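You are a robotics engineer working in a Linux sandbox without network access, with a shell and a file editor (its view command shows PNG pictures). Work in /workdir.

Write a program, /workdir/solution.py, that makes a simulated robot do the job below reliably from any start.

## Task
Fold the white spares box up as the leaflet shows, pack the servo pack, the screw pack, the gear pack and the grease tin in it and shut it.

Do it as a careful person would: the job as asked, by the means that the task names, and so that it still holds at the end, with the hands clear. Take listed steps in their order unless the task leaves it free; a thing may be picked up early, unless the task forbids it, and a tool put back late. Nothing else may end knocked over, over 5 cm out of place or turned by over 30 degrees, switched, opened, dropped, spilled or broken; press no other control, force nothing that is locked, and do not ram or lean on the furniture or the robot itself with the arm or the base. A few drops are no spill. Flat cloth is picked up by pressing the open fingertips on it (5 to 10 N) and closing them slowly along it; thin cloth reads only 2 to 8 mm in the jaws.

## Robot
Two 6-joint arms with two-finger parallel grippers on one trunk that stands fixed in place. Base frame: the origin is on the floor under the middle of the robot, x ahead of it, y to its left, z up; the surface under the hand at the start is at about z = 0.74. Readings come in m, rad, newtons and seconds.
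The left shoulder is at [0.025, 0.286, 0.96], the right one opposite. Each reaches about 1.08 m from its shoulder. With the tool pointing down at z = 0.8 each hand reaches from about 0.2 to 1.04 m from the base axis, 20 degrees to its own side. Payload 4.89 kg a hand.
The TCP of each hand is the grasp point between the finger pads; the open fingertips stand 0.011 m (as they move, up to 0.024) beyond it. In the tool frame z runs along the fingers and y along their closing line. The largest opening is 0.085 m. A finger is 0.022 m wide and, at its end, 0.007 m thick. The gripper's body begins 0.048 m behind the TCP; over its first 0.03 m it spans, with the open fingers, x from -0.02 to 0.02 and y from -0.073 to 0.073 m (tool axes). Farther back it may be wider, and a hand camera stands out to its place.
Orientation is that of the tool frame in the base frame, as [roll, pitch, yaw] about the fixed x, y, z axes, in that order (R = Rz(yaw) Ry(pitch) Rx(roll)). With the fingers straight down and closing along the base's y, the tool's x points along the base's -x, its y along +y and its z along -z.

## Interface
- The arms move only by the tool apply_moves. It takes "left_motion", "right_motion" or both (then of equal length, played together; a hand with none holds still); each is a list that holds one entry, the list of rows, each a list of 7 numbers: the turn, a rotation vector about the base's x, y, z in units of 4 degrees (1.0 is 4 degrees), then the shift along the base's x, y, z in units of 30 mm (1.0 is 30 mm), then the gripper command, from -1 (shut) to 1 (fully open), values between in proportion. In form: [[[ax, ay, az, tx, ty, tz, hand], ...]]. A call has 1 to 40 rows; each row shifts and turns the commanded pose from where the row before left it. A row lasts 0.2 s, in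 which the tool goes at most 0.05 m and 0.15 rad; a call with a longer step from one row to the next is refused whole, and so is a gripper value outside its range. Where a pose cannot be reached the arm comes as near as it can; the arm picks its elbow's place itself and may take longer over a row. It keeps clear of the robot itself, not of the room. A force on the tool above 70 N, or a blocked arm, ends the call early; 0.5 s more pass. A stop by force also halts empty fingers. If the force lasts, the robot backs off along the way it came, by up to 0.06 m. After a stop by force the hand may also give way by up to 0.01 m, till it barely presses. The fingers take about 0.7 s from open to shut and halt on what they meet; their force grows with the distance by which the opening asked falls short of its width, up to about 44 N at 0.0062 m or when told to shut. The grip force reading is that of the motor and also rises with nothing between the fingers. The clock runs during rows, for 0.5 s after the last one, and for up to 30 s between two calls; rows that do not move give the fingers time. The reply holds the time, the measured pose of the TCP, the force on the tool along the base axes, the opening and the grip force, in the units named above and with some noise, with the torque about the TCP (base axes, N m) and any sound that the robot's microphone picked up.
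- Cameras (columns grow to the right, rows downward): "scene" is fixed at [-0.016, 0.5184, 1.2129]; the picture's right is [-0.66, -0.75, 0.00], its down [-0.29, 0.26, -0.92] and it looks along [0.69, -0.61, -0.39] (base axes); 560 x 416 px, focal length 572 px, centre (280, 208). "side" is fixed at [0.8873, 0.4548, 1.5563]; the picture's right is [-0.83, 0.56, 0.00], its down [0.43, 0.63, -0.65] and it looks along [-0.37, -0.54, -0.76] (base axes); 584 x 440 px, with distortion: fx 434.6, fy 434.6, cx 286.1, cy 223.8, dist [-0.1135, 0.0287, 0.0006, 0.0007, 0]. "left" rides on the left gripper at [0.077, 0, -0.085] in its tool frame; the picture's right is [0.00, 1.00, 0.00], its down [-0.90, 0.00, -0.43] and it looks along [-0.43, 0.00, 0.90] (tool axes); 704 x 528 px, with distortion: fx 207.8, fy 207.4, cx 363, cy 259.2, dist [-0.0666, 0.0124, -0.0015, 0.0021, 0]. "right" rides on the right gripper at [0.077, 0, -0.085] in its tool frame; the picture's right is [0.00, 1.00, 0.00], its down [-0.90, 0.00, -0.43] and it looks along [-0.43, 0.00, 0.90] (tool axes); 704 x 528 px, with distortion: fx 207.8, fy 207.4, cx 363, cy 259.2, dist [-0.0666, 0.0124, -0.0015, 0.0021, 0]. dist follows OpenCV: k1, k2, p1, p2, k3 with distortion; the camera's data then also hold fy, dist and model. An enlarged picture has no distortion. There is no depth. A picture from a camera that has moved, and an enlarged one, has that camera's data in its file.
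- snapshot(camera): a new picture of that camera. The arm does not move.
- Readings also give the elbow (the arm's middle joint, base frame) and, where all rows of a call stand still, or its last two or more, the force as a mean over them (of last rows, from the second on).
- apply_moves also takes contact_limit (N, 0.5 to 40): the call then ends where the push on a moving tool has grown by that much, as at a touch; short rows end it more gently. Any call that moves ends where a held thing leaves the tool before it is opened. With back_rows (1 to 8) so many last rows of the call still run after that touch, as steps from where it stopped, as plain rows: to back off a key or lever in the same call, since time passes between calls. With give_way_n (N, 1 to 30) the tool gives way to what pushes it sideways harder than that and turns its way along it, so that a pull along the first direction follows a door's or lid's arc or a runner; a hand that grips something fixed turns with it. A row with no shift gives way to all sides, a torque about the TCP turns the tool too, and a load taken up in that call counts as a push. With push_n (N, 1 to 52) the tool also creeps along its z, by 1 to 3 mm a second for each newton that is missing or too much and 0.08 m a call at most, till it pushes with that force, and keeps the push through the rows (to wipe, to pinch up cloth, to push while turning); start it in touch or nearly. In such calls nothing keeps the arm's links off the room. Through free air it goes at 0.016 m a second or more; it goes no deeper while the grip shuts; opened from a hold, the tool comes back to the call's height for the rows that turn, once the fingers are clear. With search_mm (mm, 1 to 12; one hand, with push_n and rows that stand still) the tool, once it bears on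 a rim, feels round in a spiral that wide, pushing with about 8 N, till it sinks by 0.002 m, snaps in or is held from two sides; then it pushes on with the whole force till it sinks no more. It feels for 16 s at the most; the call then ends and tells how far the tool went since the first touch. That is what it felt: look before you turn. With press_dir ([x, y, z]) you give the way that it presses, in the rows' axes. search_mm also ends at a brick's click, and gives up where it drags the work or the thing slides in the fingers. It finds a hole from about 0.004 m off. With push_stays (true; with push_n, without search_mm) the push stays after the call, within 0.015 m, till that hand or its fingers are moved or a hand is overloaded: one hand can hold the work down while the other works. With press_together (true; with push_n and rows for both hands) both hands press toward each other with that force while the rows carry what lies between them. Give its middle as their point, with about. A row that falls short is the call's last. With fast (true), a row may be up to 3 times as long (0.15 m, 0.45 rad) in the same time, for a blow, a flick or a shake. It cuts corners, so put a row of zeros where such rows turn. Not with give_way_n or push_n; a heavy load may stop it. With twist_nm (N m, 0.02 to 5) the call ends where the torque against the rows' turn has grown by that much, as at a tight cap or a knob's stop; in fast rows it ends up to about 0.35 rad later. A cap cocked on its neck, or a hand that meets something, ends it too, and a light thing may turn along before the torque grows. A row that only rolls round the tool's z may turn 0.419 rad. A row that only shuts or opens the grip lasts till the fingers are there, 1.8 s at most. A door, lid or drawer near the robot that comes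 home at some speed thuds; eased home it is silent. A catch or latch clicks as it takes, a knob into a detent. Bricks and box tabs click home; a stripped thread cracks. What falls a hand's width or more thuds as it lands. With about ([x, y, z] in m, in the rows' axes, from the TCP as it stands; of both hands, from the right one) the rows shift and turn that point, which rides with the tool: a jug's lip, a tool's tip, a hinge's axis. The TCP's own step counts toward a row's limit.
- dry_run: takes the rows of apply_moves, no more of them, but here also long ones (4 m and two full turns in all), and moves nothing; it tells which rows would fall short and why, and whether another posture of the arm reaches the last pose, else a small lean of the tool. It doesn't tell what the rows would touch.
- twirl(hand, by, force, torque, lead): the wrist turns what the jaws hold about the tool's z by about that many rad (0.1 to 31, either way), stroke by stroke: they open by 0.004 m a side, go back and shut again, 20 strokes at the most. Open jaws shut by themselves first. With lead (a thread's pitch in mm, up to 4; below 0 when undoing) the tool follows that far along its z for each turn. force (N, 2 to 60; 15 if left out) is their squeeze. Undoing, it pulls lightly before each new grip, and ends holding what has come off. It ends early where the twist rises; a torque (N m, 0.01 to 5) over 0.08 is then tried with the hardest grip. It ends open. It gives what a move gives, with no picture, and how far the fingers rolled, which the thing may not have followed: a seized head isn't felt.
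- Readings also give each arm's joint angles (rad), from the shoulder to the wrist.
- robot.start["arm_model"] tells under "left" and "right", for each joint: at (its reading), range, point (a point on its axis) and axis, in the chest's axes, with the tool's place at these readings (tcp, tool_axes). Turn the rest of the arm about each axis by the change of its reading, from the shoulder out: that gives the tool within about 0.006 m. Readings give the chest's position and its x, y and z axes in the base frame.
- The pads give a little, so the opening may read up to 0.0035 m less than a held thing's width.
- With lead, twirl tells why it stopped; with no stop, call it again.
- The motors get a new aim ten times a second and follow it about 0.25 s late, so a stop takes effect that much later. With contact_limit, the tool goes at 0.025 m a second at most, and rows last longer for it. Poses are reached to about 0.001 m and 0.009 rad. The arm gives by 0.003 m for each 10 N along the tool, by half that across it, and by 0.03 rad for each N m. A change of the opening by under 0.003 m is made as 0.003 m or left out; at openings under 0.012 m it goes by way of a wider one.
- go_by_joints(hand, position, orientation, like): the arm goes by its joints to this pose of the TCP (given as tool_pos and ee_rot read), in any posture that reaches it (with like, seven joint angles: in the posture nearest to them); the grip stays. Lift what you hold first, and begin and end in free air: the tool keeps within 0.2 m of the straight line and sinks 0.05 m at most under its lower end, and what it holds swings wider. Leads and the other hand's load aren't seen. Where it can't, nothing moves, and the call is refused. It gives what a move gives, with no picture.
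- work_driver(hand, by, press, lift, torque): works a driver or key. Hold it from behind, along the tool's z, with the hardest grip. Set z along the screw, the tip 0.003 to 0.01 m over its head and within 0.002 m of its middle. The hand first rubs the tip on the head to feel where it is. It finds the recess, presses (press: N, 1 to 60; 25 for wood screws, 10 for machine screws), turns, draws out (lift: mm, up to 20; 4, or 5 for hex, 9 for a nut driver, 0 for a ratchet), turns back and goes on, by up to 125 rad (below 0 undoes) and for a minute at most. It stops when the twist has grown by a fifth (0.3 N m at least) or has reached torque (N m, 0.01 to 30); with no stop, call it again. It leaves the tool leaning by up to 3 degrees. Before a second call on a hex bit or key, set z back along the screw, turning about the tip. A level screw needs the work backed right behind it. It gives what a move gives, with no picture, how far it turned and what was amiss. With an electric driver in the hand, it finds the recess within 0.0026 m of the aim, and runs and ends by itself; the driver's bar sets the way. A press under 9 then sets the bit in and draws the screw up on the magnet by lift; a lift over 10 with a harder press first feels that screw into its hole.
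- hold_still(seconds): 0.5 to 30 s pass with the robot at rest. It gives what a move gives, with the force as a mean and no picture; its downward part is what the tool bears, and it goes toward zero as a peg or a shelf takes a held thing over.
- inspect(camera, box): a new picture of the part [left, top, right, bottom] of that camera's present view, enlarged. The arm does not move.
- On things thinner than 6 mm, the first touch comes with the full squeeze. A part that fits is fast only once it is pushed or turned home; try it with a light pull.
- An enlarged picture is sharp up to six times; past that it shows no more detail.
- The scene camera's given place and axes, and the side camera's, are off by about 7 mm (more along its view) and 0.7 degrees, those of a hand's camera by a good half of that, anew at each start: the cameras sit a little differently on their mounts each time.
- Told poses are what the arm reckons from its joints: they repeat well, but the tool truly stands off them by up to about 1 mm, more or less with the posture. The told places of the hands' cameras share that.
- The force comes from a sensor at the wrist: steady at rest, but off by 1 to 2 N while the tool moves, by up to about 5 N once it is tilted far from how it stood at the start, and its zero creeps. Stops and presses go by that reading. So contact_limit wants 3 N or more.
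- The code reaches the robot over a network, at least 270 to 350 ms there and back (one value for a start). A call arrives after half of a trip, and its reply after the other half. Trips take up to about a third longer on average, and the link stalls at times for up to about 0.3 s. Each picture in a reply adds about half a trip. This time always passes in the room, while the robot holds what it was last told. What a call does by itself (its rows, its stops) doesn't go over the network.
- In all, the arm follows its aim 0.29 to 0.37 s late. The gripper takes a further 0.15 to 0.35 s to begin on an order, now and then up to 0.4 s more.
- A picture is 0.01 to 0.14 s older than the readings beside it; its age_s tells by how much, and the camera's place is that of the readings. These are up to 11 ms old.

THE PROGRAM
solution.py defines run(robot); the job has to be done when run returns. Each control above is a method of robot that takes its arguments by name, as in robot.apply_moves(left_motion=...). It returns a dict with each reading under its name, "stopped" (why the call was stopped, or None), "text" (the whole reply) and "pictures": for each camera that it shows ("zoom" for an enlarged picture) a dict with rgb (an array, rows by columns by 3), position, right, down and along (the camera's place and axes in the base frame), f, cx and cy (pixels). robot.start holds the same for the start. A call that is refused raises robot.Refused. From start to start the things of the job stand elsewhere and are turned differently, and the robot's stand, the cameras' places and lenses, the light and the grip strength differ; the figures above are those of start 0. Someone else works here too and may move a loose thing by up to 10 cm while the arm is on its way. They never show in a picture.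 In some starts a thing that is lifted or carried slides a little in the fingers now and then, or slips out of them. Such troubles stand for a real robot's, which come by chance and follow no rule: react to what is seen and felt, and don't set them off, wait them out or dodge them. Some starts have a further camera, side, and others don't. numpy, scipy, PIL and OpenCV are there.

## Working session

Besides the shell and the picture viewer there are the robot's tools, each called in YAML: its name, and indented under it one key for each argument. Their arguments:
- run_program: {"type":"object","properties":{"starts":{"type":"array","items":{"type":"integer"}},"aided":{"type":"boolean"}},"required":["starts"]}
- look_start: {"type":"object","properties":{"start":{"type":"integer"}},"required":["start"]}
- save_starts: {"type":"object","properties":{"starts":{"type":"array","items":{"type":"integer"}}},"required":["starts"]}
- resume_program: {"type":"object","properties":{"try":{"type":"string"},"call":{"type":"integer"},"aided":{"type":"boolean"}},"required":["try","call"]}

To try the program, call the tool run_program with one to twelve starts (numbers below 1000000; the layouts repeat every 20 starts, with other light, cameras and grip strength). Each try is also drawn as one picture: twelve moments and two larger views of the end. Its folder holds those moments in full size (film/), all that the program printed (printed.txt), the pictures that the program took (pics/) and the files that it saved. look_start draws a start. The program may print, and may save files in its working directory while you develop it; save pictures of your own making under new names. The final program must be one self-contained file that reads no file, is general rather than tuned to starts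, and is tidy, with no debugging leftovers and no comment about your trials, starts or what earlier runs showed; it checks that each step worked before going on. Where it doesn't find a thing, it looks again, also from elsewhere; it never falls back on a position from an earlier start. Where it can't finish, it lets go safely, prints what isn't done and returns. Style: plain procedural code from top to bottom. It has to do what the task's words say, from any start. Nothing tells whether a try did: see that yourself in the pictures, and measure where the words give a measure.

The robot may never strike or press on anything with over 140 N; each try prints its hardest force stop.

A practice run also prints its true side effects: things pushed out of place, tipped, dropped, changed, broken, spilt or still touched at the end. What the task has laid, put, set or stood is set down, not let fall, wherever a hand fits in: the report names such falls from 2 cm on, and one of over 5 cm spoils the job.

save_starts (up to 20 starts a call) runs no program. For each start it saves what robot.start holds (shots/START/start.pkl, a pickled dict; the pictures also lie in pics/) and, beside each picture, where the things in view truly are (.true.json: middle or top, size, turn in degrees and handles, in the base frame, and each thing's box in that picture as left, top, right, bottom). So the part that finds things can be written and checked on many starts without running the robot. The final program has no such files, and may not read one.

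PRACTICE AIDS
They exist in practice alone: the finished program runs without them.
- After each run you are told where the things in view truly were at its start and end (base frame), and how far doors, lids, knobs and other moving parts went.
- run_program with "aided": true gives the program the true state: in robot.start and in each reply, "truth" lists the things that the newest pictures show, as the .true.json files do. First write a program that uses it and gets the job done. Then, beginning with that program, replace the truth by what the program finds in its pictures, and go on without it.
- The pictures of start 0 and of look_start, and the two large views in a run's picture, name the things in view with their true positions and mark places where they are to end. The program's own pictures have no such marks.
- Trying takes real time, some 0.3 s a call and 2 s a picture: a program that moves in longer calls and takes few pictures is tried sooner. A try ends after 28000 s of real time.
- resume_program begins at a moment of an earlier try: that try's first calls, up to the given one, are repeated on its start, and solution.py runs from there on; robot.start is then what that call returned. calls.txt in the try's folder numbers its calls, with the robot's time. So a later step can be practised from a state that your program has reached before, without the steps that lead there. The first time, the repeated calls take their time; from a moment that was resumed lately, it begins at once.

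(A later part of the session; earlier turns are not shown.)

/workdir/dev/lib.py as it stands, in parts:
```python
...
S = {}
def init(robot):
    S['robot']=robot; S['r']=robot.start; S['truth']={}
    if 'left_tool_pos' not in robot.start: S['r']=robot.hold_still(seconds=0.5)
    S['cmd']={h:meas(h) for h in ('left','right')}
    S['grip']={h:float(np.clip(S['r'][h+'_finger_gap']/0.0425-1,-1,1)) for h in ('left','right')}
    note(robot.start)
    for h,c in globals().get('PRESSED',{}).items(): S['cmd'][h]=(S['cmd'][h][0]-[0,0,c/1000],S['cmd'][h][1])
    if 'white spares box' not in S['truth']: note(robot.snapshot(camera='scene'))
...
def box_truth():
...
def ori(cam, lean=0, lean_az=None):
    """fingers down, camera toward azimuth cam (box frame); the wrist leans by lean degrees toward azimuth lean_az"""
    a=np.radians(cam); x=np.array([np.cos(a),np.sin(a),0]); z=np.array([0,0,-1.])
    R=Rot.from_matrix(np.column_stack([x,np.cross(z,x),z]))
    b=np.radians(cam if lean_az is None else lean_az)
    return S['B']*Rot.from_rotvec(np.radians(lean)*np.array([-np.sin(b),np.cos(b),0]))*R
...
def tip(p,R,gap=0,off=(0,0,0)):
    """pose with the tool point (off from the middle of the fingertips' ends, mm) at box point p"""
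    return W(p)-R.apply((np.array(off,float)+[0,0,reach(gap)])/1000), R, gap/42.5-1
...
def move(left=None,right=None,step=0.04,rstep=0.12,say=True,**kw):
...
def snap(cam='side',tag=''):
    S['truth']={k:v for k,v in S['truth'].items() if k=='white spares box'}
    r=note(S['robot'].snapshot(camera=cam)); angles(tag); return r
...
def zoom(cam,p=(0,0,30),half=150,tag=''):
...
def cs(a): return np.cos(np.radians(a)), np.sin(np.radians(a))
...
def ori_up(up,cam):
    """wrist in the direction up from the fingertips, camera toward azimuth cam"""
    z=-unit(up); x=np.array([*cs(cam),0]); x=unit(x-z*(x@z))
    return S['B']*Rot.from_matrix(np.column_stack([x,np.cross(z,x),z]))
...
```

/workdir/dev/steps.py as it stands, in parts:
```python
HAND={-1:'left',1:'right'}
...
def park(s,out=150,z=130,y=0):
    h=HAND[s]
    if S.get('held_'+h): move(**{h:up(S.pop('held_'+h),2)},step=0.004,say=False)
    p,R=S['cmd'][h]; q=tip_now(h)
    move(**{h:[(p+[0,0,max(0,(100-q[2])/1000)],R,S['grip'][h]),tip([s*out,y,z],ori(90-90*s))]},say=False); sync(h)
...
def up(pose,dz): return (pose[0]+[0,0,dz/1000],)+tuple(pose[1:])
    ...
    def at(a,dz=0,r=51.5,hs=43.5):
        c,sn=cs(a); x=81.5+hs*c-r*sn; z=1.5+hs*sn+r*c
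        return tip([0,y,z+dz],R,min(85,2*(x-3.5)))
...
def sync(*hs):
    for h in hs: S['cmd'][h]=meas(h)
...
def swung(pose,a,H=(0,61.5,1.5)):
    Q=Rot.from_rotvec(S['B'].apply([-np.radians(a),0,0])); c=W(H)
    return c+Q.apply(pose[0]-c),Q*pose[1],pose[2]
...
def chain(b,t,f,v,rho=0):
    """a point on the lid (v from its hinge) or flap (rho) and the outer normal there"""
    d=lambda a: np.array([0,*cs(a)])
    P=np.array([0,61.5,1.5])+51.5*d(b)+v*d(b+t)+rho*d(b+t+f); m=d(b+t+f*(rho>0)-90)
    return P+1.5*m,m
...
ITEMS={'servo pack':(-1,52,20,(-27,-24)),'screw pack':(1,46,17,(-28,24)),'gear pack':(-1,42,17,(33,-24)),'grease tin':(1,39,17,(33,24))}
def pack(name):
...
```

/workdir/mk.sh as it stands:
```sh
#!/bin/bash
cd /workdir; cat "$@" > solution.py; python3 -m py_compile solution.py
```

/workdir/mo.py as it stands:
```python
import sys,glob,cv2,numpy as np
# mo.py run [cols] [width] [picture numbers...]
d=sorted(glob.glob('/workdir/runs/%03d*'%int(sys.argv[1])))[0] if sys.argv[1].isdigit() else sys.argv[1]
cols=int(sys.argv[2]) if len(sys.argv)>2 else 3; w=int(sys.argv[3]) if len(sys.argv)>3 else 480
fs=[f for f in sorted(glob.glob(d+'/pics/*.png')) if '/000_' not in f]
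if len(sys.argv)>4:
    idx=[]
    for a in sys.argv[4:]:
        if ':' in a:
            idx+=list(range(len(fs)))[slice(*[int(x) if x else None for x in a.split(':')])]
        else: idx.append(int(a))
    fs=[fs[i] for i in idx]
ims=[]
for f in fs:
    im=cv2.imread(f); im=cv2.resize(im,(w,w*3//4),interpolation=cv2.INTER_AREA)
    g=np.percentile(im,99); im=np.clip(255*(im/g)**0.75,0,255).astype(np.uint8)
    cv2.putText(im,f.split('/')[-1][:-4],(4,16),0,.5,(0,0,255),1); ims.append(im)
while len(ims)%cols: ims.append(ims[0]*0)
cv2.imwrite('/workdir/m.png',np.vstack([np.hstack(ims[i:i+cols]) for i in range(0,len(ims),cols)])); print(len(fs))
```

```bash
cd /workdir && cat runs/026_start4/printed.txt | cut -c1-220 | head -70; python3 mo.py 26 3 560 -12:; cat runs/026_start4/calls.txt | tail -100 | cut -c1-100 | awk 'NR%4==0'
```

```text
#5 moved box [0.547, 0.048] -89.0 0 bw=-0 fw=90 iw=96 llw=0 flap=0 rbe=80 rfe=90 rlw=0 rs=89 wt=83
   bear [-1.9 -2.1 21.7] radial -0.7 slid [-0.4  0.1 -0.7]
   then [-0.4 -0.8 21.9]
   edge off -0.9 felt [ 9.6 -0.9  3.8] end [ 5.9 -0.5  2.2]
  t=358.6 r tip [ 54.8 183.6   6.3] err [-0.1  0.6  0.7] rot 0.2 F [-0.9  0.3  2.5] gap 0.0 
#13 wing held box [0.547, 0.049] -89.0 0 bw=-0 lbe=84 llw=0 ls=89 lid=0 flap=0 rbe=80 rlw=172 rs=89
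    right lid wing [ 75.7 169.1   1. ]
    lid [ -1.2 112.4   1. ]
    lid flap [ -1.4 225.4   1. ]
    left lid wing [-78.3 168.7   1. ]
   bear [-0.3  4.5 20.3] radial 2.3 slid [ 0.5  0.1 -1.1]
   then [-0.3  1.6 18.5]
   edge off -0.3 felt [-9.2 -0.3  4.9] end [-6.4 -0.5  2.7]
  t=389.7 l tip [-55.1 182.7   7.2] err [-0.2 -0.3  1.6] rot 0.1 F [-0.3  1.6  1.6] gap 0.0 
#25 wing held box [0.546, 0.047] -89.0 0 bw=-0 lbe=84 llw=171 ls=89 lid=0 flap=0 rbe=80 rlw=95 rs=89
    left lid wing [-75.1 169.    1. ]
    lid [  1.8 112.6   1. ]
    right lid wing [ 78.9 169.2   1. ]
    lid flap [  1.9 225.6   1. ]
   bear [-0.3 -1.5 21.2] radial 0.4 slid [ 0.7  0.4 -0.9]
   then [-0.3 -1.2 21.6]
   edge off -0.4 felt [0.3 9.5 2.5] end [2.4 7.1 1.7]
  t=420.4 r tip [ 29.6 234.1  31.3] err [-0.4  0.6 -0. ] rot 0.4 F [-1.4  3.  -2.1] gap 0.0 
#37 flap held box [0.544, 0.05] -90.0 0 bw=-0 lbe=84 llw=95 ls=89 lid=0 flap=93 rbe=80 rlw=95 rs=89
    left lid wing [-77.9 169.    1. ]
    lid [ -0.9 110.6   1. ]
    lid flap [  0.1 223.6   1. ]
    right lid wing [ 76.1 166.3   1. ]
#42 creased box [0.545, 0.05] -90.0 0 bw=-0 lbe=84 llw=95 ls=89 lid=0 flap=48 rbe=80 rlw=95 rs=89
  t=438.2 l tip [-35.8 -58.6  24.5] err [-0.8  0.  -0.5] rot 0.4 F [0.2 0.8 0.6] gap 9.6 
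  t=442.0 l tip [-35.7   2.9 109.1] err [-0.8  0.4  0.7] rot 0.5 F [-3.5  1.9  1. ] gap 10.0 
#46 rocked box [0.571, 0.05] -90.0 48 bw=43 fw=90 iw=98 lbe=86 lfe=90 ls=89 rbe=85 rlw=95 rs=89 wt=82
  t=445.7 l tip [-35.1 -58.5  25.1] err [-0.2  0.1  0.1] rot 0.5 F [0.2 0.8 0.7] gap 9.6 
#48 down box [0.544, 0.049] -90.0 1 bw=15 fw=90 iw=99 lbe=84 lfe=90 ls=89 rbe=80 rlw=95 rs=89 wt=82
  t=452.5 r tip [ 30.  146.3 132.9] err [-0.   0.7  0.9] rot 0.1 F [1.2 1.1 0.5] gap 0.0 
#51 60 box [0.544, 0.05] -90.0 0 fw=90 iw=99 lbe=84 lfe=90 ls=89 lid=47 flap=66 rlw=95 rs=89 wt=82
  t=455.4 r tip [ 29.4  70.3 154.1] err [-0.6  0.3  1.1] rot 0.1 F [-0.7  0.9  0.1] gap 0.0 
#53 90 box [0.544, 0.049] -90.0 0 fw=90 iw=99 lbe=85 lfe=90 ls=89 lid=57 flap=64 rfe=90 rlw=95 wt=82
  t=458.6 r tip [ 29.1  10.5 139.4] err [-0.9  0.4  0.3] rot 0.2 F [ 0.3 -0.3 -0.4] gap 0.0 
#55 lid box [0.544, 0.049] -90.0 0 bw=11 fw=90 iw=99 lbe=85 lfe=90 ls=89 rbe=81 rfe=90 rs=89 wt=82
  t=462.5 r tip [ 28.3 173.5 220.7] err [-1.7  0.1  0.4] rot 0.1 F [-0.2  0.5 -0.6] gap 0.0 
#57 free box [0.544, 0.049] -90.0 0 bw=11 fw=90 iw=99 lbe=85 lfe=90 ls=89 rbe=81 rfe=90 rs=89 wt=82
#61  box [0.544, 0.049] -90.0 0 fw=90 iw=98 lbe=85 lfe=90 llw=95 ls=89 rbe=81 rfe=90 rs=89 wt=80
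  t=479.6 l tip [-278.5   57.7    6.3] err [ 0.   0.5 -0.7] rot 0.3 F [-0.2  0.6  0.4] gap 52.0 
  t=481.8 l tip [-278.4   57.5   39.1] err [ 0.1  0.3 -0.9] rot 0.4 F [ 0.6  0.5 -0.6] gap 52.0 
   weight [ 0.3 -0.5 -0.6]
  t=488.2 l tip [-26.9 -24.1  11.6] err [ 0.1 -0.3  0.6] rot 0.5 F [0.7 0.2 0.3] gap 52.0 
  t=490.8 l tip [-26.9 -24.2 111.7] err [ 0.1 -0.4  0.2] rot 0.5 F [0.2 0.3 0. ] gap 59.2 
  t=500.9 r tip [217.7  67.    6.6] err [ 0.4  0.1 -0.4] rot 0.4 F [-0.5 -0.6 -0.9] gap 46.0 
  t=503.1 r tip [217.8  66.6  40.3] err [ 0.4 -0.2  0.3] rot 0.1 F [-0.9 -0.6 -1.4] gap 46.0 
   weight [-0.2  0.1 -0.8]
  t=508.4 r tip [-27.3  23.9  11.2] err [ 0.6 -0.2  0.2] rot 0.3 F [-0.2  0.  -1.1] gap 46.0 
  t=510.9 r tip [-27.4  23.7 111.1] err [ 0.5 -0.4 -0.1] rot 0.3 F [-0.5 -0.2 -1.3] gap 53.2 
  t=519.4 l tip [-183.4   49.7    6.6] err [ 0.1 -0.6 -0.4] rot 0.4 F [-0.1  1.3  0.4] gap 42.0 
  t=521.6 l tip [-183.4   49.5   40. ] err [ 0.1 -0.8 -0. ] rot 0.4 F [-0.2  0.3 -0.3] gap 42.0 
   weight [-0.5 -0.6 -0.5]
  t=527.4 l tip [ 32.7 -24.   10.9] err [-0.3  0.1 -0.1] rot 0.1 F [-0.1  0.2 -0.2] gap 42.0 
  t=530.0 l tip [ 32.2 -23.7 111.5] err [-0.8  0.3  0.4] rot 0.1 F [ 0.1  0.6 -0.1] gap 49.2 
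  t=538.1 r tip [237.9 247.1   6.3] err [-0.6 -0.8 -0.7] rot 0.3 F [-0.5 -0.2 -0.6] gap 39.2 
  t=540.3 r tip [238.4 247.5  39.7] err [-0.1 -0.4 -0.3] rot 0.3 F [ 0.5 -0.7 -1. ] gap 39.2 
   weight [ 0.9 -0.4 -0.8]
  t=545.7 r tip [33.4 24.  11.1] err [0.3 0.1 0.1] rot 0.3 F [-0.6  0.  -0.5] gap 39.2 
  t=548.3 r tip [ 33.3  23.6 111.4] err [ 0.2 -0.3  0.5] rot 0.3 F [-0.7 -0.2 -1.3] gap 45.6 
#90 packed box [0.544, 0.05] -90.0 0 fw=90 iw=99 lbe=85 lfe=90 llw=95 ls=89 rbe=81 rfe=90 rs=89 wt=80
12
138 319.7 s inspect
142 324.9 s inspect
146 335.3 s apply_moves
150 340.7 s apply_moves
154 350.8 s apply_moves
158 363.7 s apply_moves
162 372.3 s apply_moves
166 381.9 s apply_moves
170 394.8 s apply_moves
174 403.4 s apply_moves
178 415.4 s apply_moves
182 427.6 s apply_moves
186 435.1 s apply_moves
190 445.7 s apply_moves
194 452.9 s inspect
198 458.9 s inspect
202 467.2 s apply_moves
206 479.6 s apply_moves
210 490.8 s apply_moves
214 503.1 s apply_moves
218 513.1 s apply_moves
222 525.2 s apply_moves
226 535.4 s apply_moves
230 545.7 s apply_moves
234 550.9 s inspect
```

View /workdir/m.png

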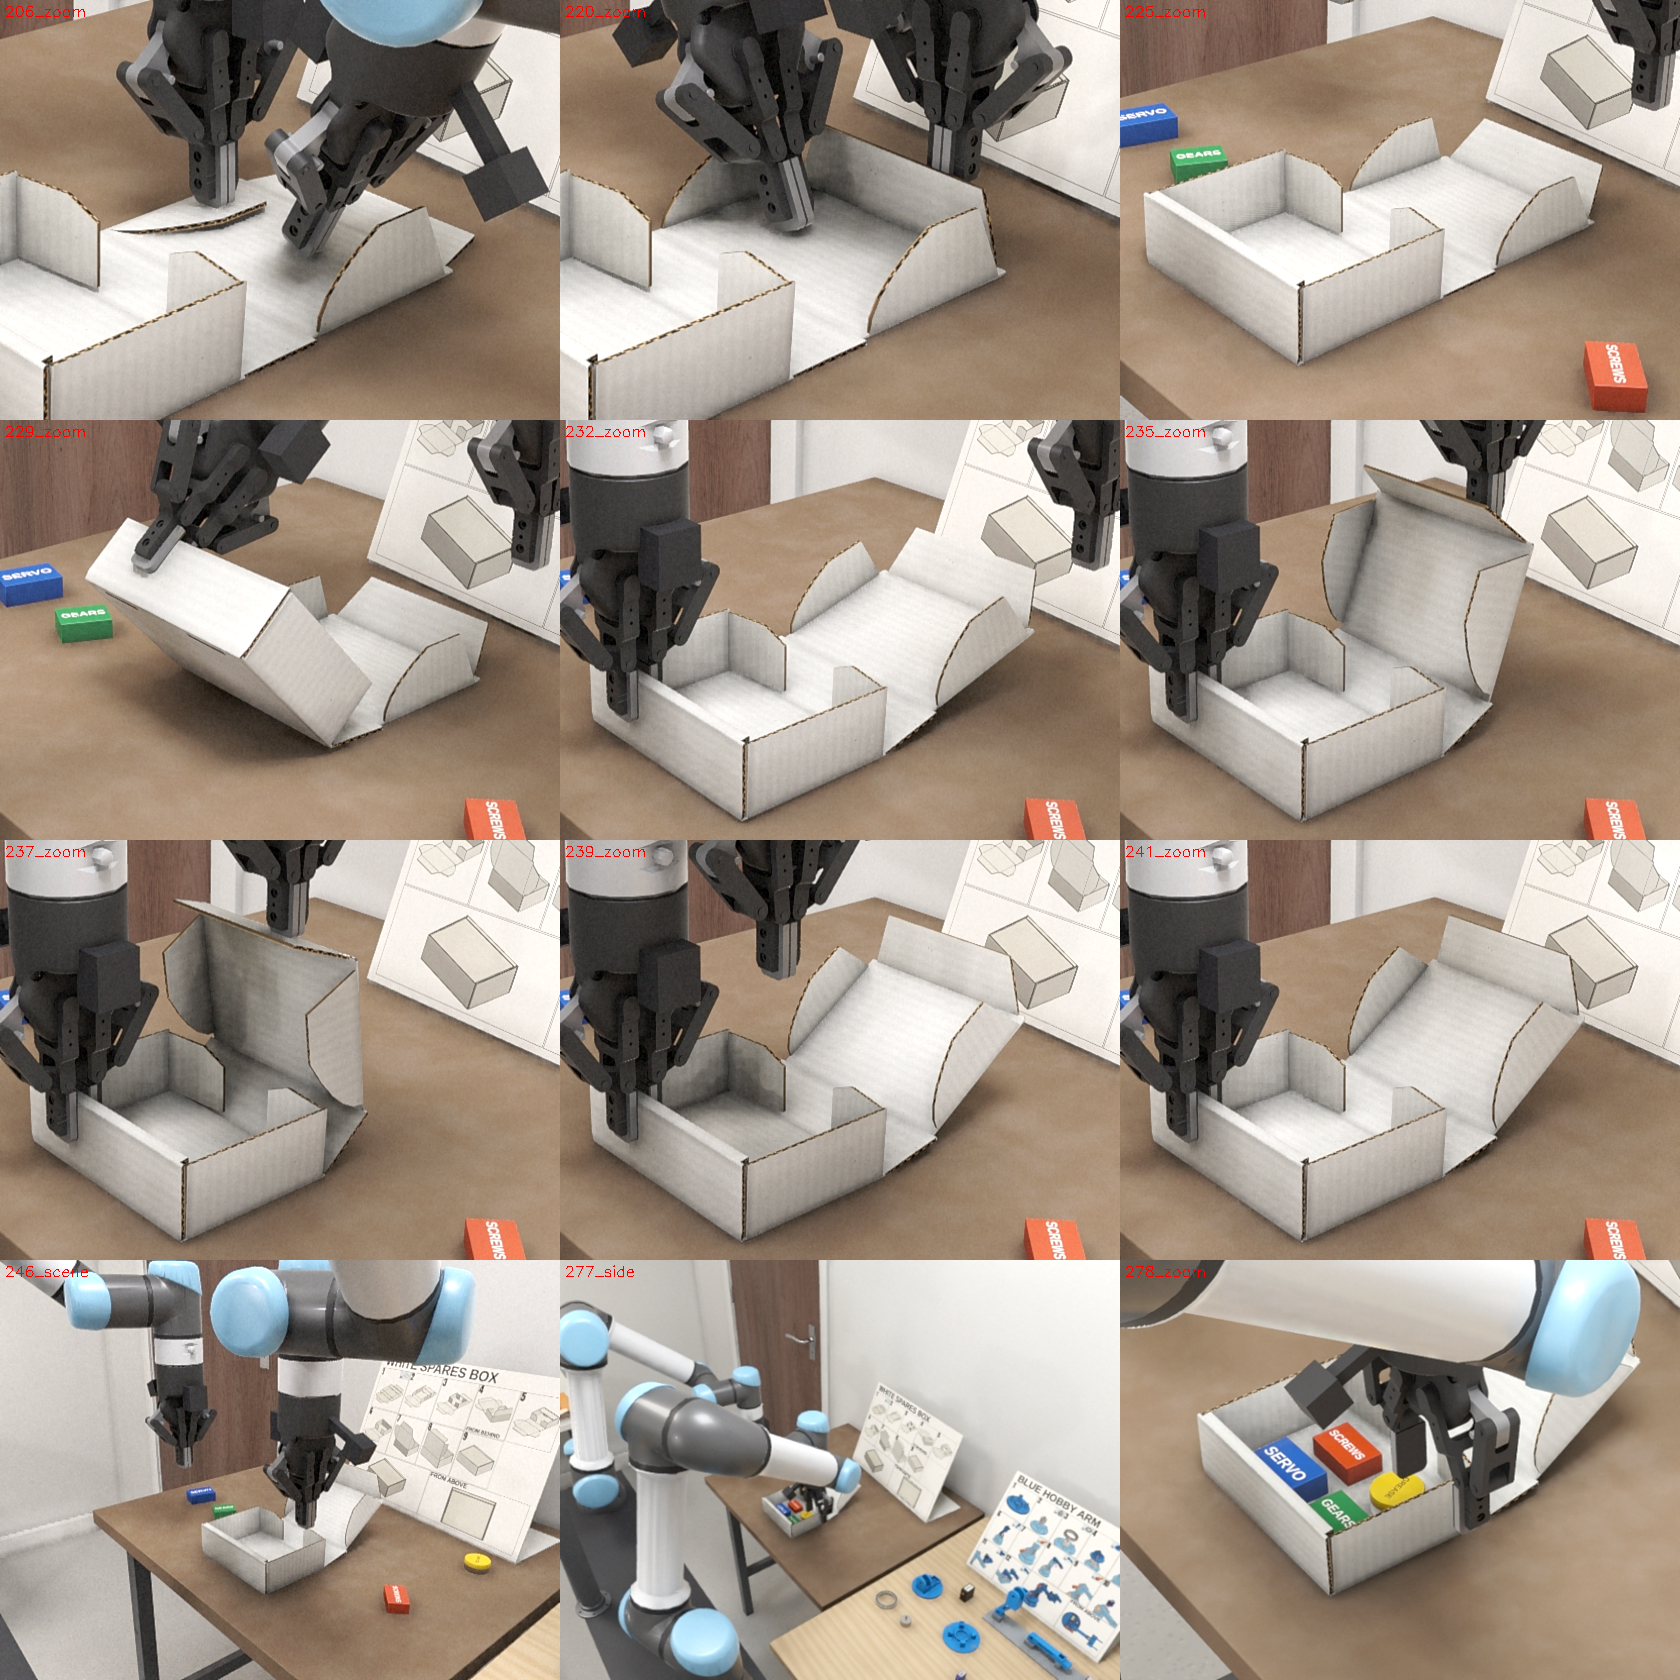

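```bash
cd /workdir && cat >> dev/steps.py <<'EOF'

def both(tag='',p=(0,40,60),half=170):
    zoom('side',p,half,tag); zoom('scene',p,half,tag)
def behind(y,z,lean,x=0):
    return tip([x,y,z],ori(0,lean,90),off=(0,7,0))
def before(y,z=45,lean=35,x=0):
    return tip([x,y,z],ori(180,lean,-90),off=(0,7,0))
def on_flap(t,f,dy=0,rho=26,off=0,b=90):
    P,m=chain(b,t,f,113,rho); lean=-15+35*(b+t+f-171)/92
    return tip(P+off*m+[0,dy,0],ori(180,lean,-90),off=(0,7,0))
EOF
cat > dev/e1.py <<'EOF'
def run(robot):
    init(robot); snap('scene'); box_truth()
    move(left=[before(-80,110),before(-75)],right=[tip([170,-30,200],ori(0)),tip([150,230,200],ori(0)),behind(240,190,5),behind(235,45,5)],say=False); sync('left','right')
    move(left=before(-63.5)); both('start')
    move(right=[behind(200,45,15),behind(160,42,30)],step=0.008); both('160')
    move(right=[behind(120,40,35),behind(95,42,35)],step=0.008); both('95')
    move(right=[behind(75,47,35),behind(62,48,35),behind(62,48,35)],step=0.004); both('62')
    move(left=[before(-75),before(-110,150,10),before(-100,200,0),on_flap(30,48,off=30)]); both('over')
    move(left=[on_flap(t,48+(t-30)*0.3) for t in range(30,51,4)]); both('50')
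    move(left=[on_flap(t,48+(t-30)*0.3,dy=-(t-50)/3) for t in range(50,66,3)],right=[behind(62-(t-50)/3,48,35) for t in range(50,66,3)]); both('65')
    move(left=[on_flap(65,f,dy=-5) for f in range(60,111,5)]); both('flap')
    move(left=[on_flap(t,110-(t-65)/2,dy=-5) for t in range(65,77,1)]); both('in')
EOF
./mk.sh dev/lib.py dev/steps.py dev/e1.py
```

```text
(no output)
```

resume_program:
  try: "runs/026_start4"
  call: 234
  aided: true

```text
start 4: the program ran to its end; ended at 593 s after 31 calls; force stops 0; side effects: wb box lid is still touched; picture: runs/027_start4/film.png
truly, at the start (base frame, m): white spares box middle [0.596, 0.05, 0.741], turned -87.0 degrees; servo pack middle [0.601, 0.328, 0.75], turned -13.0 degrees; white spares box inside top [0.598, 0.05, 0.743], turned -87.0 degrees; screw pack middle [0.611, -0.168, 0.748], turned -135.0 degrees; gear pack middle [0.594, 0.233, 0.748], turned -25.0 degrees; grease tin middle [0.792, -0.189, 0.748], turned -159.0 degrees; white spares box left front ear middle [0.504, 0.153, 0.741], turned to -0.0 degrees (shut 90.0, open 0.0); white spares box right front ear middle [0.514, -0.06, 0.741], turned to -0.0 degrees (shut 90.0, open 0.0); white spares box left side middle [0.592, 0.157, 0.741], turned to -0.0 degrees (shut 90.0, open 0.0); white spares box right side middle [0.601, -0.057, 0.741], turned to -0.0 degrees (shut 90.0, open 0.0); white spares box left back ear middle [0.678, 0.161, 0.741], turned to 0.0 degrees (shut 90.0, open 0.0); white spares box right back ear middle [0.688, -0.053, 0.741], turned to 0.0 degrees (shut 90.0, open 0.0); white spares box front wall middle [0.509, 0.046, 0.741], turned to -0.0 degrees (shut 90.0, open 0.0); white spares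 box wall top middle [0.48, 0.045, 0.741], turned to -0.0 degrees (shut 90.0, open 0.0); white spares box inner wall middle [0.452, 0.044, 0.741], turned to -0.0 degrees (shut 90.0, open 0.0); white spares box back wall middle [0.684, 0.054, 0.741], turned to -0.0 degrees (shut 90.0, open 0.0)
truly, at the end (base frame, m): white spares box middle [0.496, 0.05, 0.741], turned -90.0 degrees; servo pack middle [0.478, 0.082, 0.753], turned -87.0 degrees; white spares box inside top [0.498, 0.05, 0.743], turned -90.0 degrees; screw pack middle [0.514, 0.078, 0.751], turned -86.0 degrees; gear pack middle [0.472, 0.016, 0.751], turned -101.0 degrees; grease tin middle [0.509, 0.004, 0.751], turned -161.0 degrees; white spares box lid middle [0.603, 0.05, 0.826], turned to 54.3 degrees (shut 90.0, open 0.0); white spares box wall top middle [0.438, 0.05, 0.793], turned to 80.0 degrees (shut 90.0, open 0.0); white spares box inner wall middle [0.442, 0.05, 0.769], turned to 99.1 degrees (shut 90.0, open 0.0); white spares box front wall middle [0.435, 0.05, 0.767], turned to 89.5 degrees (shut 90.0, open 0.0); white spares box back wall middle [0.58, 0.05, 0.756], turned to 33.2 degrees (shut 90.0, open 0.0); white spares box left front ear middle [0.438, 0.103, 0.768], turned to 89.6 degrees (shut 90.0, open 0.0); white spares box right front ear middle [0.438, -0.003, 0.768], turned to 89.6 degrees (shut 90.0, open 0.0); white spares box right lid wing middle [0.585, -0.025, 0.83], turned to 95.2 degrees (shut 90.0, open 0.0); white spares box left lid wing middle [0.585, 0.125, 0.83], turned to 94.7 degrees (shut 90.0, open 0.0); white spares box right back ear middle [0.558, -0.004, 0.768], turned to 83.5 degrees (shut 90.0, open 0.0)
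truly, parts that move: white spares box left front ear turns from 90 (shut) to 0 (open) degrees: -0 at the start, -0 to 90.8 on the way, 89.6 at the end; white spares box right front ear turns from 90 (shut) to 0 (open) degrees: -0 at the start, -0 to 90.8 on the way, 89.6 at the end; white spares box left side turns from 90 (shut) to 0 (open) degrees: -0 at the start, -0 to 88.9 on the way, 88.9 at the end; white spares box right side turns from 90 (shut) to 0 (open) degrees: -0 at the start, -0 to 88.9 on the way, 88.7 at the end; white spares box left back ear turns from 90 (shut) to 0 (open) degrees: 0 at the start, 0 to 120.3 on the way, 84.6 at the end; white spares box right back ear turns from 90 (shut) to 0 (open) degrees: 0 at the start, 0 to 85.3 on the way, 83.5 at the end; white spares box front wall turns from 90 (shut) to 0 (open) degrees: -0 at the start, -0 to 90.5 on the way, 89.5 at the end; white spares box wall top turns from 90 (shut) to 0 (open) degrees: -0 at the start, -0 to 84.3 on the way, 80 at the end
-90.0 0 fw=90 iw=99 lfe=90 llw=95 ls=89 lid=23 flap=66 rfe=90 rlw=95 wt=80
  t=564.8 r tip [  3.5 166.4  52.1] err [ 3.6  0.1 13.7] rot 0.8 F [-8.2 22.1 29.2] gap 0.0 
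#7 160 box [0.537, 0.049] -91.0 0 fw=90 iw=99 lfe=91 llw=95 ls=89 lid=55 flap=73 rfe=91 rlw=95 wt=80
#8 160 box [0.537, 0.049] -91.0 0 fw=90 iw=99 lfe=91 llw=95 ls=89 lid=55 flap=73 rfe=91 rlw=95 wt=80
  t=568.6 r tip [  0.  102.9  39.6] err [0.1 2.  1.8] rot 0.6 F [0.2 5.8 2.3] gap 0.0 
#10 95 box [0.541, 0.05] -90.0 0 bw=28 fw=90 iw=99 lbe=84 lfe=90 llw=95 lid=78 rbe=82 rfe=91 wt=80
#11 95 box [0.541, 0.05] -90.0 0 bw=28 fw=90 iw=99 lbe=84 lfe=90 llw=95 lid=78 rbe=82 rfe=91 wt=80
  t=572.9 r tip [ 0.3 78.5 54.6] err [ 0.4 10.3 10.9] rot 1.3 F [-0.2 21.3 22.6] gap 0.0 
#13 62 box [0.537, 0.049] -90.0 0 bw=54 fw=90 iw=99 lbe=120 lfe=91 llw=97 lid=69 rfe=91 rlw=98 wt=80
#14 62 box [0.537, 0.049] -90.0 0 bw=54 fw=90 iw=99 lbe=120 lfe=91 llw=97 lid=68 rfe=91 rlw=99 wt=80
  t=576.9 l tip [ -0.  -20.9 189.8] err [-0.2 -0.2  0.7] rot 0.4 F [-0.9  0.3 -0.5] gap 0.0 
#16 over box [0.498, 0.05] -90.0 0 bw=33 lbe=85 llw=95 ls=89 lid=53 flap=57 rbe=84 rlw=95 rs=89 wt=80
#17 over box [0.498, 0.05] -90.0 0 bw=33 lbe=85 llw=95 ls=89 lid=53 flap=57 rbe=84 rlw=95 rs=89 wt=80
  t=580.1 l tip [ -0.4 -58.  122.6] err [-0.5 -0.4  1.1] rot 0.2 F [0.2 0.8 0.1] gap 0.0 
#19 50 box [0.498, 0.05] -90.0 0 bw=33 fw=90 iw=99 lbe=85 llw=95 lid=53 flap=57 rbe=84 rlw=95 wt=80
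#20 50 box [0.498, 0.05] -90.0 0 bw=33 fw=90 iw=99 lbe=85 llw=95 lid=53 flap=57 rbe=84 rlw=95 wt=80
  t=583.4 l tip [  0.  -75.4  88.7] err [-0.1  0.1  1.2] rot 0.4 F [-0.3  1.2 -0.2] gap 0.0 
  t=583.4 r tip [-0.5 64.6 44. ] err [-0.4  1.7  0.1] rot 0.5 F [-0.3  1.7  0.7] gap 0.0 
#22 65 box [0.497, 0.05] -90.0 0 bw=33 fw=90 iw=99 lbe=85 llw=95 lid=54 flap=57 rbe=84 rlw=95 wt=80
#23 65 box [0.497, 0.05] -90.0 0 bw=33 fw=90 iw=99 lbe=85 llw=95 lid=54 flap=57 rbe=84 rlw=95 wt=80
  t=587.7 l tip [  0.3 -56.4  73.3] err [ 0.2 -0.2  0.9] rot 0.2 F [1.  0.4 0.9] gap 0.0 
#25 flap box [0.496, 0.05] -90.0 0 bw=33 fw=90 iw=99 lbe=85 llw=95 lid=54 rbe=84 rfe=90 rlw=95 wt=80
#26 flap box [0.496, 0.05] -90.0 0 bw=33 fw=90 iw=99 lbe=85 llw=95 lid=54 rbe=84 rfe=90 rlw=95 wt=80
  t=592.1 l tip [ -0.6 -60.7  51.9] err [-0.6  0.3  0.4] rot 0.3 F [ 0.7 -0.1  0.9] gap 0.0 
#28 in box [0.496, 0.05] -90.0 0 bw=33 fw=90 iw=99 lfe=90 llw=95 lid=54 rbe=84 rfe=90 rlw=95 wt=80
#29 in box [0.496, 0.05] -90.0 0 bw=33 fw=90 iw=99 lfe=90 llw=95 lid=54 rbe=84 rfe=90 rlw=95 wt=80
```

```bash
cd /workdir && head -12 runs/027_start4/printed.txt | cut -c1-200; python3 mo.py 27 4 420 -18:-6
```

```text
#1  box [0.544, 0.05] -90.0 0 fw=90 iw=99 lbe=85 lfe=90 llw=95 ls=89 rbe=81 rfe=90 rs=89 wt=80
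  t=559.9 l tip [ -0.6 -68.8  41.6] err [-0.6  0.5  0.7] rot 0.4 F [ 1.4 -0.8  1.1] gap 0.0 
#4 start box [0.544, 0.05] -90.0 0 fw=90 iw=99 lfe=90 llw=95 ls=89 lid=23 flap=65 rfe=90 rlw=95 wt=80
#5 start box [0.544, 0.05] -90.0 0 fw=90 iw=99 lfe=90 llw=95 ls=89 lid=23 flap=66 rfe=90 rlw=95 wt=80
  t=564.8 r tip [  3.5 166.4  52.1] err [ 3.6  0.1 13.7] rot 0.8 F [-8.2 22.1 29.2] gap 0.0 
#7 160 box [0.537, 0.049] -91.0 0 fw=90 iw=99 lfe=91 llw=95 ls=89 lid=55 flap=73 rfe=91 rlw=95 wt=80
#8 160 box [0.537, 0.049] -91.0 0 fw=90 iw=99 lfe=91 llw=95 ls=89 lid=55 flap=73 rfe=91 rlw=95 wt=80
  t=568.6 r tip [  0.  102.9  39.6] err [0.1 2.  1.8] rot 0.6 F [0.2 5.8 2.3] gap 0.0 
#10 95 box [0.541, 0.05] -90.0 0 bw=28 fw=90 iw=99 lbe=84 lfe=90 llw=95 lid=78 rbe=82 rfe=91 wt=80
#11 95 box [0.541, 0.05] -90.0 0 bw=28 fw=90 iw=99 lbe=84 lfe=90 llw=95 lid=78 rbe=82 rfe=91 wt=80
  t=572.9 r tip [ 0.3 78.5 54.6] err [ 0.4 10.3 10.9] rot 1.3 F [-0.2 21.3 22.6] gap 0.0 
#13 62 box [0.537, 0.049] -90.0 0 bw=54 fw=90 iw=99 lbe=120 lfe=91 llw=97 lid=69 rfe=91 rlw=98 wt=80
12
```

View /workdir/m.png

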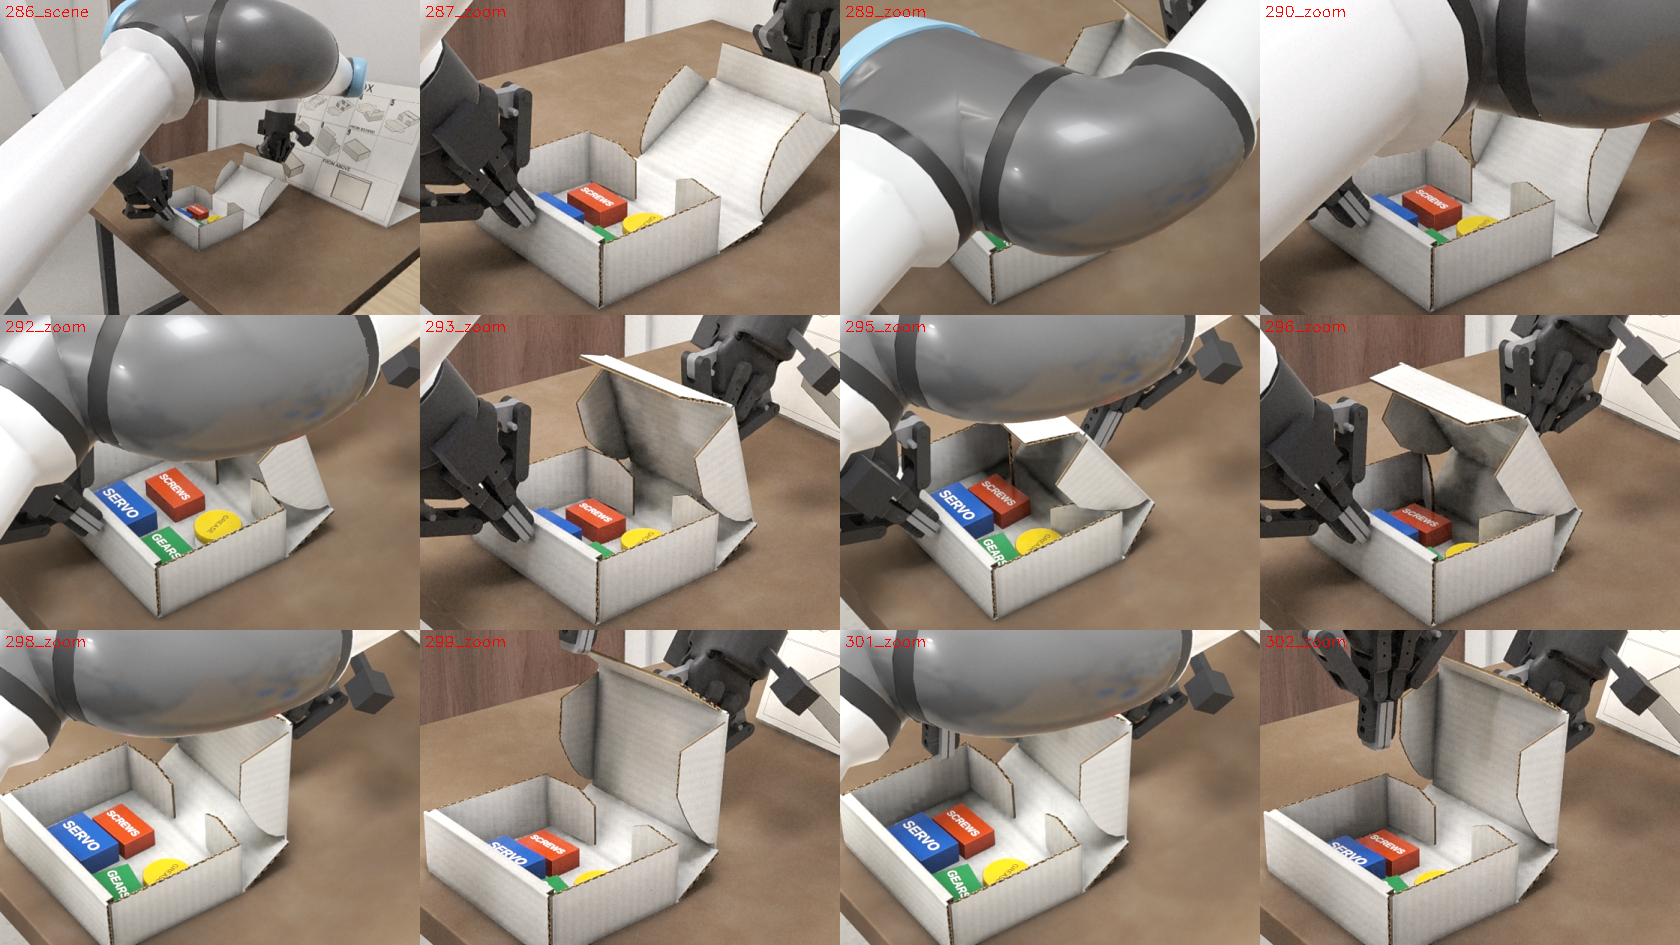

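```bash
cd /workdir && cat >> dev/steps.py <<'EOF'

def rock_side(s=-1,top=92):
    h=HAND[s]; R=ori(-90,32); at=lambda d,g: tip(np.array([s*81.5,-8,20])+d*np.array([0,-cs(32)[1],cs(32)[0]]),R,g)
    move(**{h:[up(at(55,30),60),at(55,30)]},say=False); sync(h)
    p=at(0,3)[:2]+(-1,)
    move(**{h:[at(0,30)]+[p]*4})
    move(**{h:[swung(p,a) for a in range(0,top+1,4)]+[swung(p,top)]*10}); both('rocked',(0,100,50),200)
    move(**{h:[swung(p,a) for a in range(top,-1,-4)]+[at(0,30)]*3+[at(55,30),up(at(55,30),50)]}); both('down',(0,100,50),200)
def wedge(x,y,z,side,back):
    """right hand, its front lower edge at the point"""
    R=ori_up([np.tan(np.radians(side)),np.tan(np.radians(back)),1],0)
    return tip([x,y,z],R,off=(0,7,0))
def on_lid(t,v=22,dy=0,off=0):
    P,m=chain(90,t,0,v); return behind(P[1]+dy+off*m[1],P[2]+off*m[2],np.interp(t,[25,65],[35,12]))
EOF
cat > dev/e1.py <<'EOF'
def run(robot):
    init(robot); snap('scene'); box_truth(); S['things']=dict(S['truth'])
    park(-1,y=0); park(1,y=0); snap('scene'); snap('side'); box_truth()
    rock_side(); park(-1,y=-50)
    snap('scene'); box_truth(); S['things'].update(S['truth'])
    for n in ITEMS: pack(n)
    snap('scene'); box_truth()
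    move(left=[before(-80,110,x=20),before(-75,x=20)],right=[wedge(150,120,130,45,10),wedge(110,150,20,45,10)],say=False); sync('left','right')
    move(left=before(-63.5,x=20)); both('start')
    move(right=[wedge(55,150,20,45,10),wedge(55,110,20,45,15)],step=0.008); both('110')
    move(right=[wedge(55,90,26,45,25),wedge(50,78,36,40,32)],step=0.006); both('78')
    move(right=[wedge(20,70,42,20,35),wedge(0,66,45,0,35),behind(62,46,35)],left=before(-63.5),step=0.006); both('62')
    move(right=[behind(62,56,35),on_lid(10),on_lid(20),on_lid(30)],step=0.004); both('30')
    move(right=[on_lid(t) for t in range(30,46,3)],step=0.004); both('45')
EOF
./mk.sh dev/lib.py dev/steps.py dev/e1.py; sed -n 183,187p runs/026_start4/calls.txt
```

```text
183 429.4 s apply_moves
184 431.8 s apply_moves
185 432.2 s inspect
186 435.1 s apply_moves
187 438.2 s apply_moves
```

resume_program:
  try: "runs/026_start4"
  call: 184
  aided: true

```text
start 4: the program ran to its end; ended at 576 s after 65 calls; force stops 0; side effects: none; picture: runs/028_start4/film.png
truly, at the start (base frame, m): white spares box middle [0.596, 0.05, 0.741], turned -87.0 degrees; servo pack middle [0.601, 0.328, 0.75], turned -13.0 degrees; white spares box inside top [0.598, 0.05, 0.743], turned -87.0 degrees; screw pack middle [0.611, -0.168, 0.748], turned -135.0 degrees; gear pack middle [0.594, 0.233, 0.748], turned -25.0 degrees; grease tin middle [0.792, -0.189, 0.748], turned -159.0 degrees; white spares box left front ear middle [0.504, 0.153, 0.741], turned to -0.0 degrees (shut 90.0, open 0.0); white spares box right front ear middle [0.514, -0.06, 0.741], turned to -0.0 degrees (shut 90.0, open 0.0); white spares box left side middle [0.592, 0.157, 0.741], turned to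 -0.0 degrees (shut 90.0, open 0.0); white spares box right side middle [0.601, -0.057, 0.741], turned to -0.0 degrees (shut 90.0, open 0.0); white spares box left back ear middle [0.678, 0.161, 0.741], turned to 0.0 degrees (shut 90.0, open 0.0); white spares box right back ear middle [0.688, -0.053, 0.741], turned to 0.0 degrees (shut 90.0, open 0.0); white spares box front wall middle [0.509, 0.046, 0.741], turned to -0.0 degrees (shut 90.0, open 0.0); white spares box wall top middle [0.48, 0.045, 0.741], turned to -0.0 degrees (shut 90.0, open 0.0); white spares box inner wall middle [0.452, 0.044, 0.741], turned to -0.0 degrees (shut 90.0, open 0.0); white spares box back wall middle [0.684, 0.054, 0.741], turned to -0.0 degrees (shut 90.0, open 0.0)
truly, at the end (base frame, m): white spares box middle [0.547, 0.063, 0.741], turned -82.0 degrees; servo pack middle [0.52, 0.091, 0.753], turned -81.0 degrees; white spares box inside top [0.549, 0.063, 0.743], turned -82.0 degrees; screw pack middle [0.567, 0.093, 0.751], turned -82.0 degrees; gear pack middle [0.528, 0.027, 0.751], turned -83.0 degrees; grease tin middle [0.577, 0.032, 0.751], turned -152.0 degrees; white spares box wall top middle [0.489, 0.055, 0.793], turned to 82.8 degrees (shut 90.0, open 0.0); white spares box front wall middle [0.486, 0.055, 0.767], turned to 89.5 degrees (shut 90.0, open 0.0); white spares box inner wall middle [0.493, 0.055, 0.768], turned to 96.3 degrees (shut 90.0, open 0.0); white spares box right front ear middle [0.496, 0.003, 0.768], turned to 89.9 degrees (shut 90.0, open 0.0); white spares box left front ear middle [0.482, 0.107, 0.767], turned to 89.6 degrees (shut 90.0, open 0.0); white spares box right back ear middle [0.616, 0.018, 0.768], turned to 80.8 degrees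 (shut 90.0, open 0.0); white spares box back wall middle [0.633, 0.074, 0.745], turned to 8.6 degrees (shut 90.0, open 0.0); white spares box left back ear middle [0.601, 0.124, 0.767], turned to 83.7 degrees (shut 90.0, open 0.0); white spares box right side middle [0.558, -0.019, 0.767], turned to 88.8 degrees (shut 90.0, open 0.0); white spares box left side middle [0.536, 0.144, 0.767], turned to 89.5 degrees (shut 90.0, open 0.0)
truly, parts that move: white spares box left front ear turns from 90 (shut) to 0 (open) degrees: -0 at the start, -0 to 89.6 on the way, 89.6 at the end; white spares box right front ear turns from 90 (shut) to 0 (open) degrees: -0 at the start, -0 to 89.9 on the way, 89.9 at the end; white spares box left side turns from 90 (shut) to 0 (open) degrees: -0 at the start, -0 to 89.5 on the way, 89.5 at the end; white spares box right side turns from 90 (shut) to 0 (open) degrees: -0 at the start, -0 to 88.9 on the way, 88.8 at the end; white spares box left back ear turns from 90 (shut) to 0 (open) degrees: 0 at the start, 0 to 83.9 on the way, 83.7 at the end; white spares box right back ear turns from 90 (shut) to 0 (open) degrees: 0 at the start, 0 to 87.3 on the way, 80.8 at the end; white spares box front wall turns from 90 (shut) to 0 (open) degrees: -0 at the start, -0 to 89.5 on the way, 89.5 at the end; white spares box wall top turns from 90 (shut) to 0 (open) degrees: -0 at the start, -0 to 84.3 on the way, 82.8 at the end
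3  0.4 -0.7]
  t=526.4 l tip [ 32.3 -24.   11.1] err [-0.6 -0.1  0.1] rot 0.3 F [0.1 0.5 0.2] gap 42.0 
  t=528.8 l tip [ 32.4 -24.  110.8] err [-0.5 -0.1 -0.3] rot 0.3 F [-0.1  0.3 -0.7] gap 49.2 
  t=536.6 r tip [241.4 239.6   7.4] err [ 0.1 -0.7  0.4] rot 0.2 F [ 0.2  0.5 -0.3] gap 39.2 
  t=538.8 r tip [241.6 239.5  40.4] err [ 0.3 -0.8  0.4] rot 0.2 F [-0.1  0.  -1.3] gap 39.2 
   weight [ 0.4 -0.  -1.4]
  t=544.2 r tip [33.5 24.3 11. ] err [ 0.5  0.3 -0. ] rot 0.2 F [-0.5  0.3 -0.6] gap 39.2 
  t=546.8 r tip [ 33.3  24.  110.8] err [ 0.1  0.1 -0.1] rot 0.4 F [-0.2  0.1  0. ] gap 45.6 
#44  box [0.549, 0.05] -89.0 0 fw=90 iw=96 lbe=84 lfe=90 ls=90 rbe=80 rfe=90 rlw=95 rs=89 wt=83
  t=554.9 l tip [ 19.3 -68.7  41.8] err [-0.6  0.6  0.9] rot 0.4 F [1.  0.3 1.3] gap 0.0 
#47 start box [0.549, 0.05] -89.0 0 fw=90 iw=96 lfe=90 ls=90 lid=-2 rbe=80 rfe=90 rlw=95 rs=89 wt=83
#48 start box [0.549, 0.05] -89.0 0 fw=90 iw=96 lfe=90 ls=90 lid=-2 rbe=80 rfe=90 rlw=95 rs=89 wt=83
  t=559.4 r tip [ 55.4 117.   18.3] err [0.4 0.2 0.1] rot 0.2 F [-0.2  0.  -1.6] gap 0.0 
#50 110 box [0.544, 0.061] -81.0 0 bw=8 fw=90 iw=96 lfe=90 lid=-1 rbe=80 rfe=90 rlw=95 rs=89 wt=83
#51 110 box [0.544, 0.061] -81.0 0 bw=8 fw=90 iw=96 lfe=90 lid=-1 rbe=80 rfe=90 rlw=95 rs=89 wt=83
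  t=562.6 r tip [50.1 84.  31.7] err [ 0.1  0.1 -0.6] rot 0.2 F [ 0.1 -0.3 -1.2] gap 0.0 
#53 78 box [0.545, 0.061] -81.0 0 bw=8 fw=90 iw=96 lfe=90 lid=-1 rbe=80 rfe=90 rlw=95 rs=89 wt=83
#54 78 box [0.545, 0.061] -81.0 0 bw=8 fw=90 iw=96 lfe=90 lid=-1 rbe=80 rfe=90 rlw=95 rs=89 wt=83
  t=567.3 l tip [ -0.7 -69.3  41.4] err [-0.6 -0.1  0.5] rot 0.4 F [ 1.6 -0.8  0.5] gap 0.0 
  t=567.3 r tip [ 0.2 67.9 41.8] err [ 0.3  0.1 -0.1] rot 0.4 F [0.4 1.3 0.7] gap 0.0 
#56 62 box [0.547, 0.063] -82.0 0 bw=9 fw=90 iw=96 lbe=84 lfe=90 lid=-1 rbe=87 rfe=90 rlw=95 wt=83
#57 62 box [0.547, 0.063] -82.0 0 bw=9 fw=90 iw=96 lbe=84 lfe=90 lid=-1 rbe=87 rfe=90 rlw=95 wt=83
  t=571.5 r tip [ 0.7 57.  68.5] err [ 0.6 -0.7 -0.6] rot 0.2 F [0.3 0.4 0.5] gap 0.0 
#59 30 box [0.547, 0.063] -82.0 0 bw=9 fw=90 iw=96 lbe=84 lfe=90 ls=90 rbe=81 rfe=90 rs=89 wt=83
#60 30 box [0.547, 0.063] -82.0 0 bw=9 fw=90 iw=96 lbe=84 lfe=90 ls=90 rbe=81 rfe=90 rs=89 wt=83
  t=574.9 r tip [ 0.  53.6 66.8] err [ 0.1  0.2 -0. ] rot 0.1 F [0.  1.  0.3] gap 0.0 
#62 45 box [0.547, 0.063] -82.0 0 bw=9 fw=90 iw=96 lbe=84 lfe=90 ls=90 rbe=81 rfe=90 rs=89 wt=83
#63 45 box [0.547, 0.063] -82.0 0 bw=9 fw=90 iw=96 lbe=84 lfe=90 ls=90 rbe=81 rfe=90 rs=89 wt=83
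```

```bash
cd /workdir && head -12 runs/028_start4/printed.txt | cut -c1-200; python3 mo.py 28 4 420 -18:-6
```

```text
#1  box [0.545, 0.05] -90.0 0 bw=-0 lbe=84 llw=95 ls=89 lid=0 flap=48 rbe=80 rlw=95 rs=89
#4  box [0.545, 0.05] -90.0 0 fw=90 iw=96 lbe=84 lfe=90 llw=95 ls=89 rbe=80 rfe=90 rs=89 wt=83
#5  box [0.545, 0.05] -90.0 0 fw=90 iw=96 lbe=84 lfe=90 llw=95 ls=89 rbe=80 rfe=90 rs=89 wt=83
  t=446.1 l tip [-81.7  -8.   20. ] err [-0.4  0.2  0.1] rot 0.7 F [1.5 0.2 2.1] gap 3.2 
  t=453.9 l tip [-81.2  82.4  70.5] err [ 0.1 -0.   0.2] rot 0.4 F [-4.2  1.5 -0.9] gap 2.7 
#9 rocked box [0.623, 0.05] -90.0 39 bw=28 fw=90 iw=96 lbe=84 lfe=90 llw=95 ls=90 rfe=90 rs=89 wt=83
#10 rocked box [0.623, 0.05] -90.0 39 bw=28 fw=90 iw=96 lbe=84 lfe=90 llw=95 ls=90 rfe=90 rs=89 wt=83
  t=463.6 l tip [-81.3 -37.4 116.6] err [ 0.1 -0.2  0. ] rot 0.2 F [ 1.2 -0.6  1.5] gap 30.0 
#12 down box [0.549, 0.049] -89.0 0 bw=7 fw=90 iw=96 lbe=84 lfe=90 ls=90 rbe=80 rfe=90 rs=89 wt=83
#13 down box [0.549, 0.049] -89.0 0 bw=7 fw=90 iw=96 lbe=84 lfe=90 ls=90 rbe=80 rfe=90 rs=89 wt=83
#15  box [0.549, 0.049] -89.0 0 fw=90 iw=96 lbe=84 lfe=90 ls=90 rbe=80 rfe=90 rlw=95 rs=89 wt=83
  t=478.4 l tip [-277.7   56.2    6.3] err [ 0.3  0.6 -0.7] rot 0.1 F [0.  0.7 0.2] gap 52.0 
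12
```

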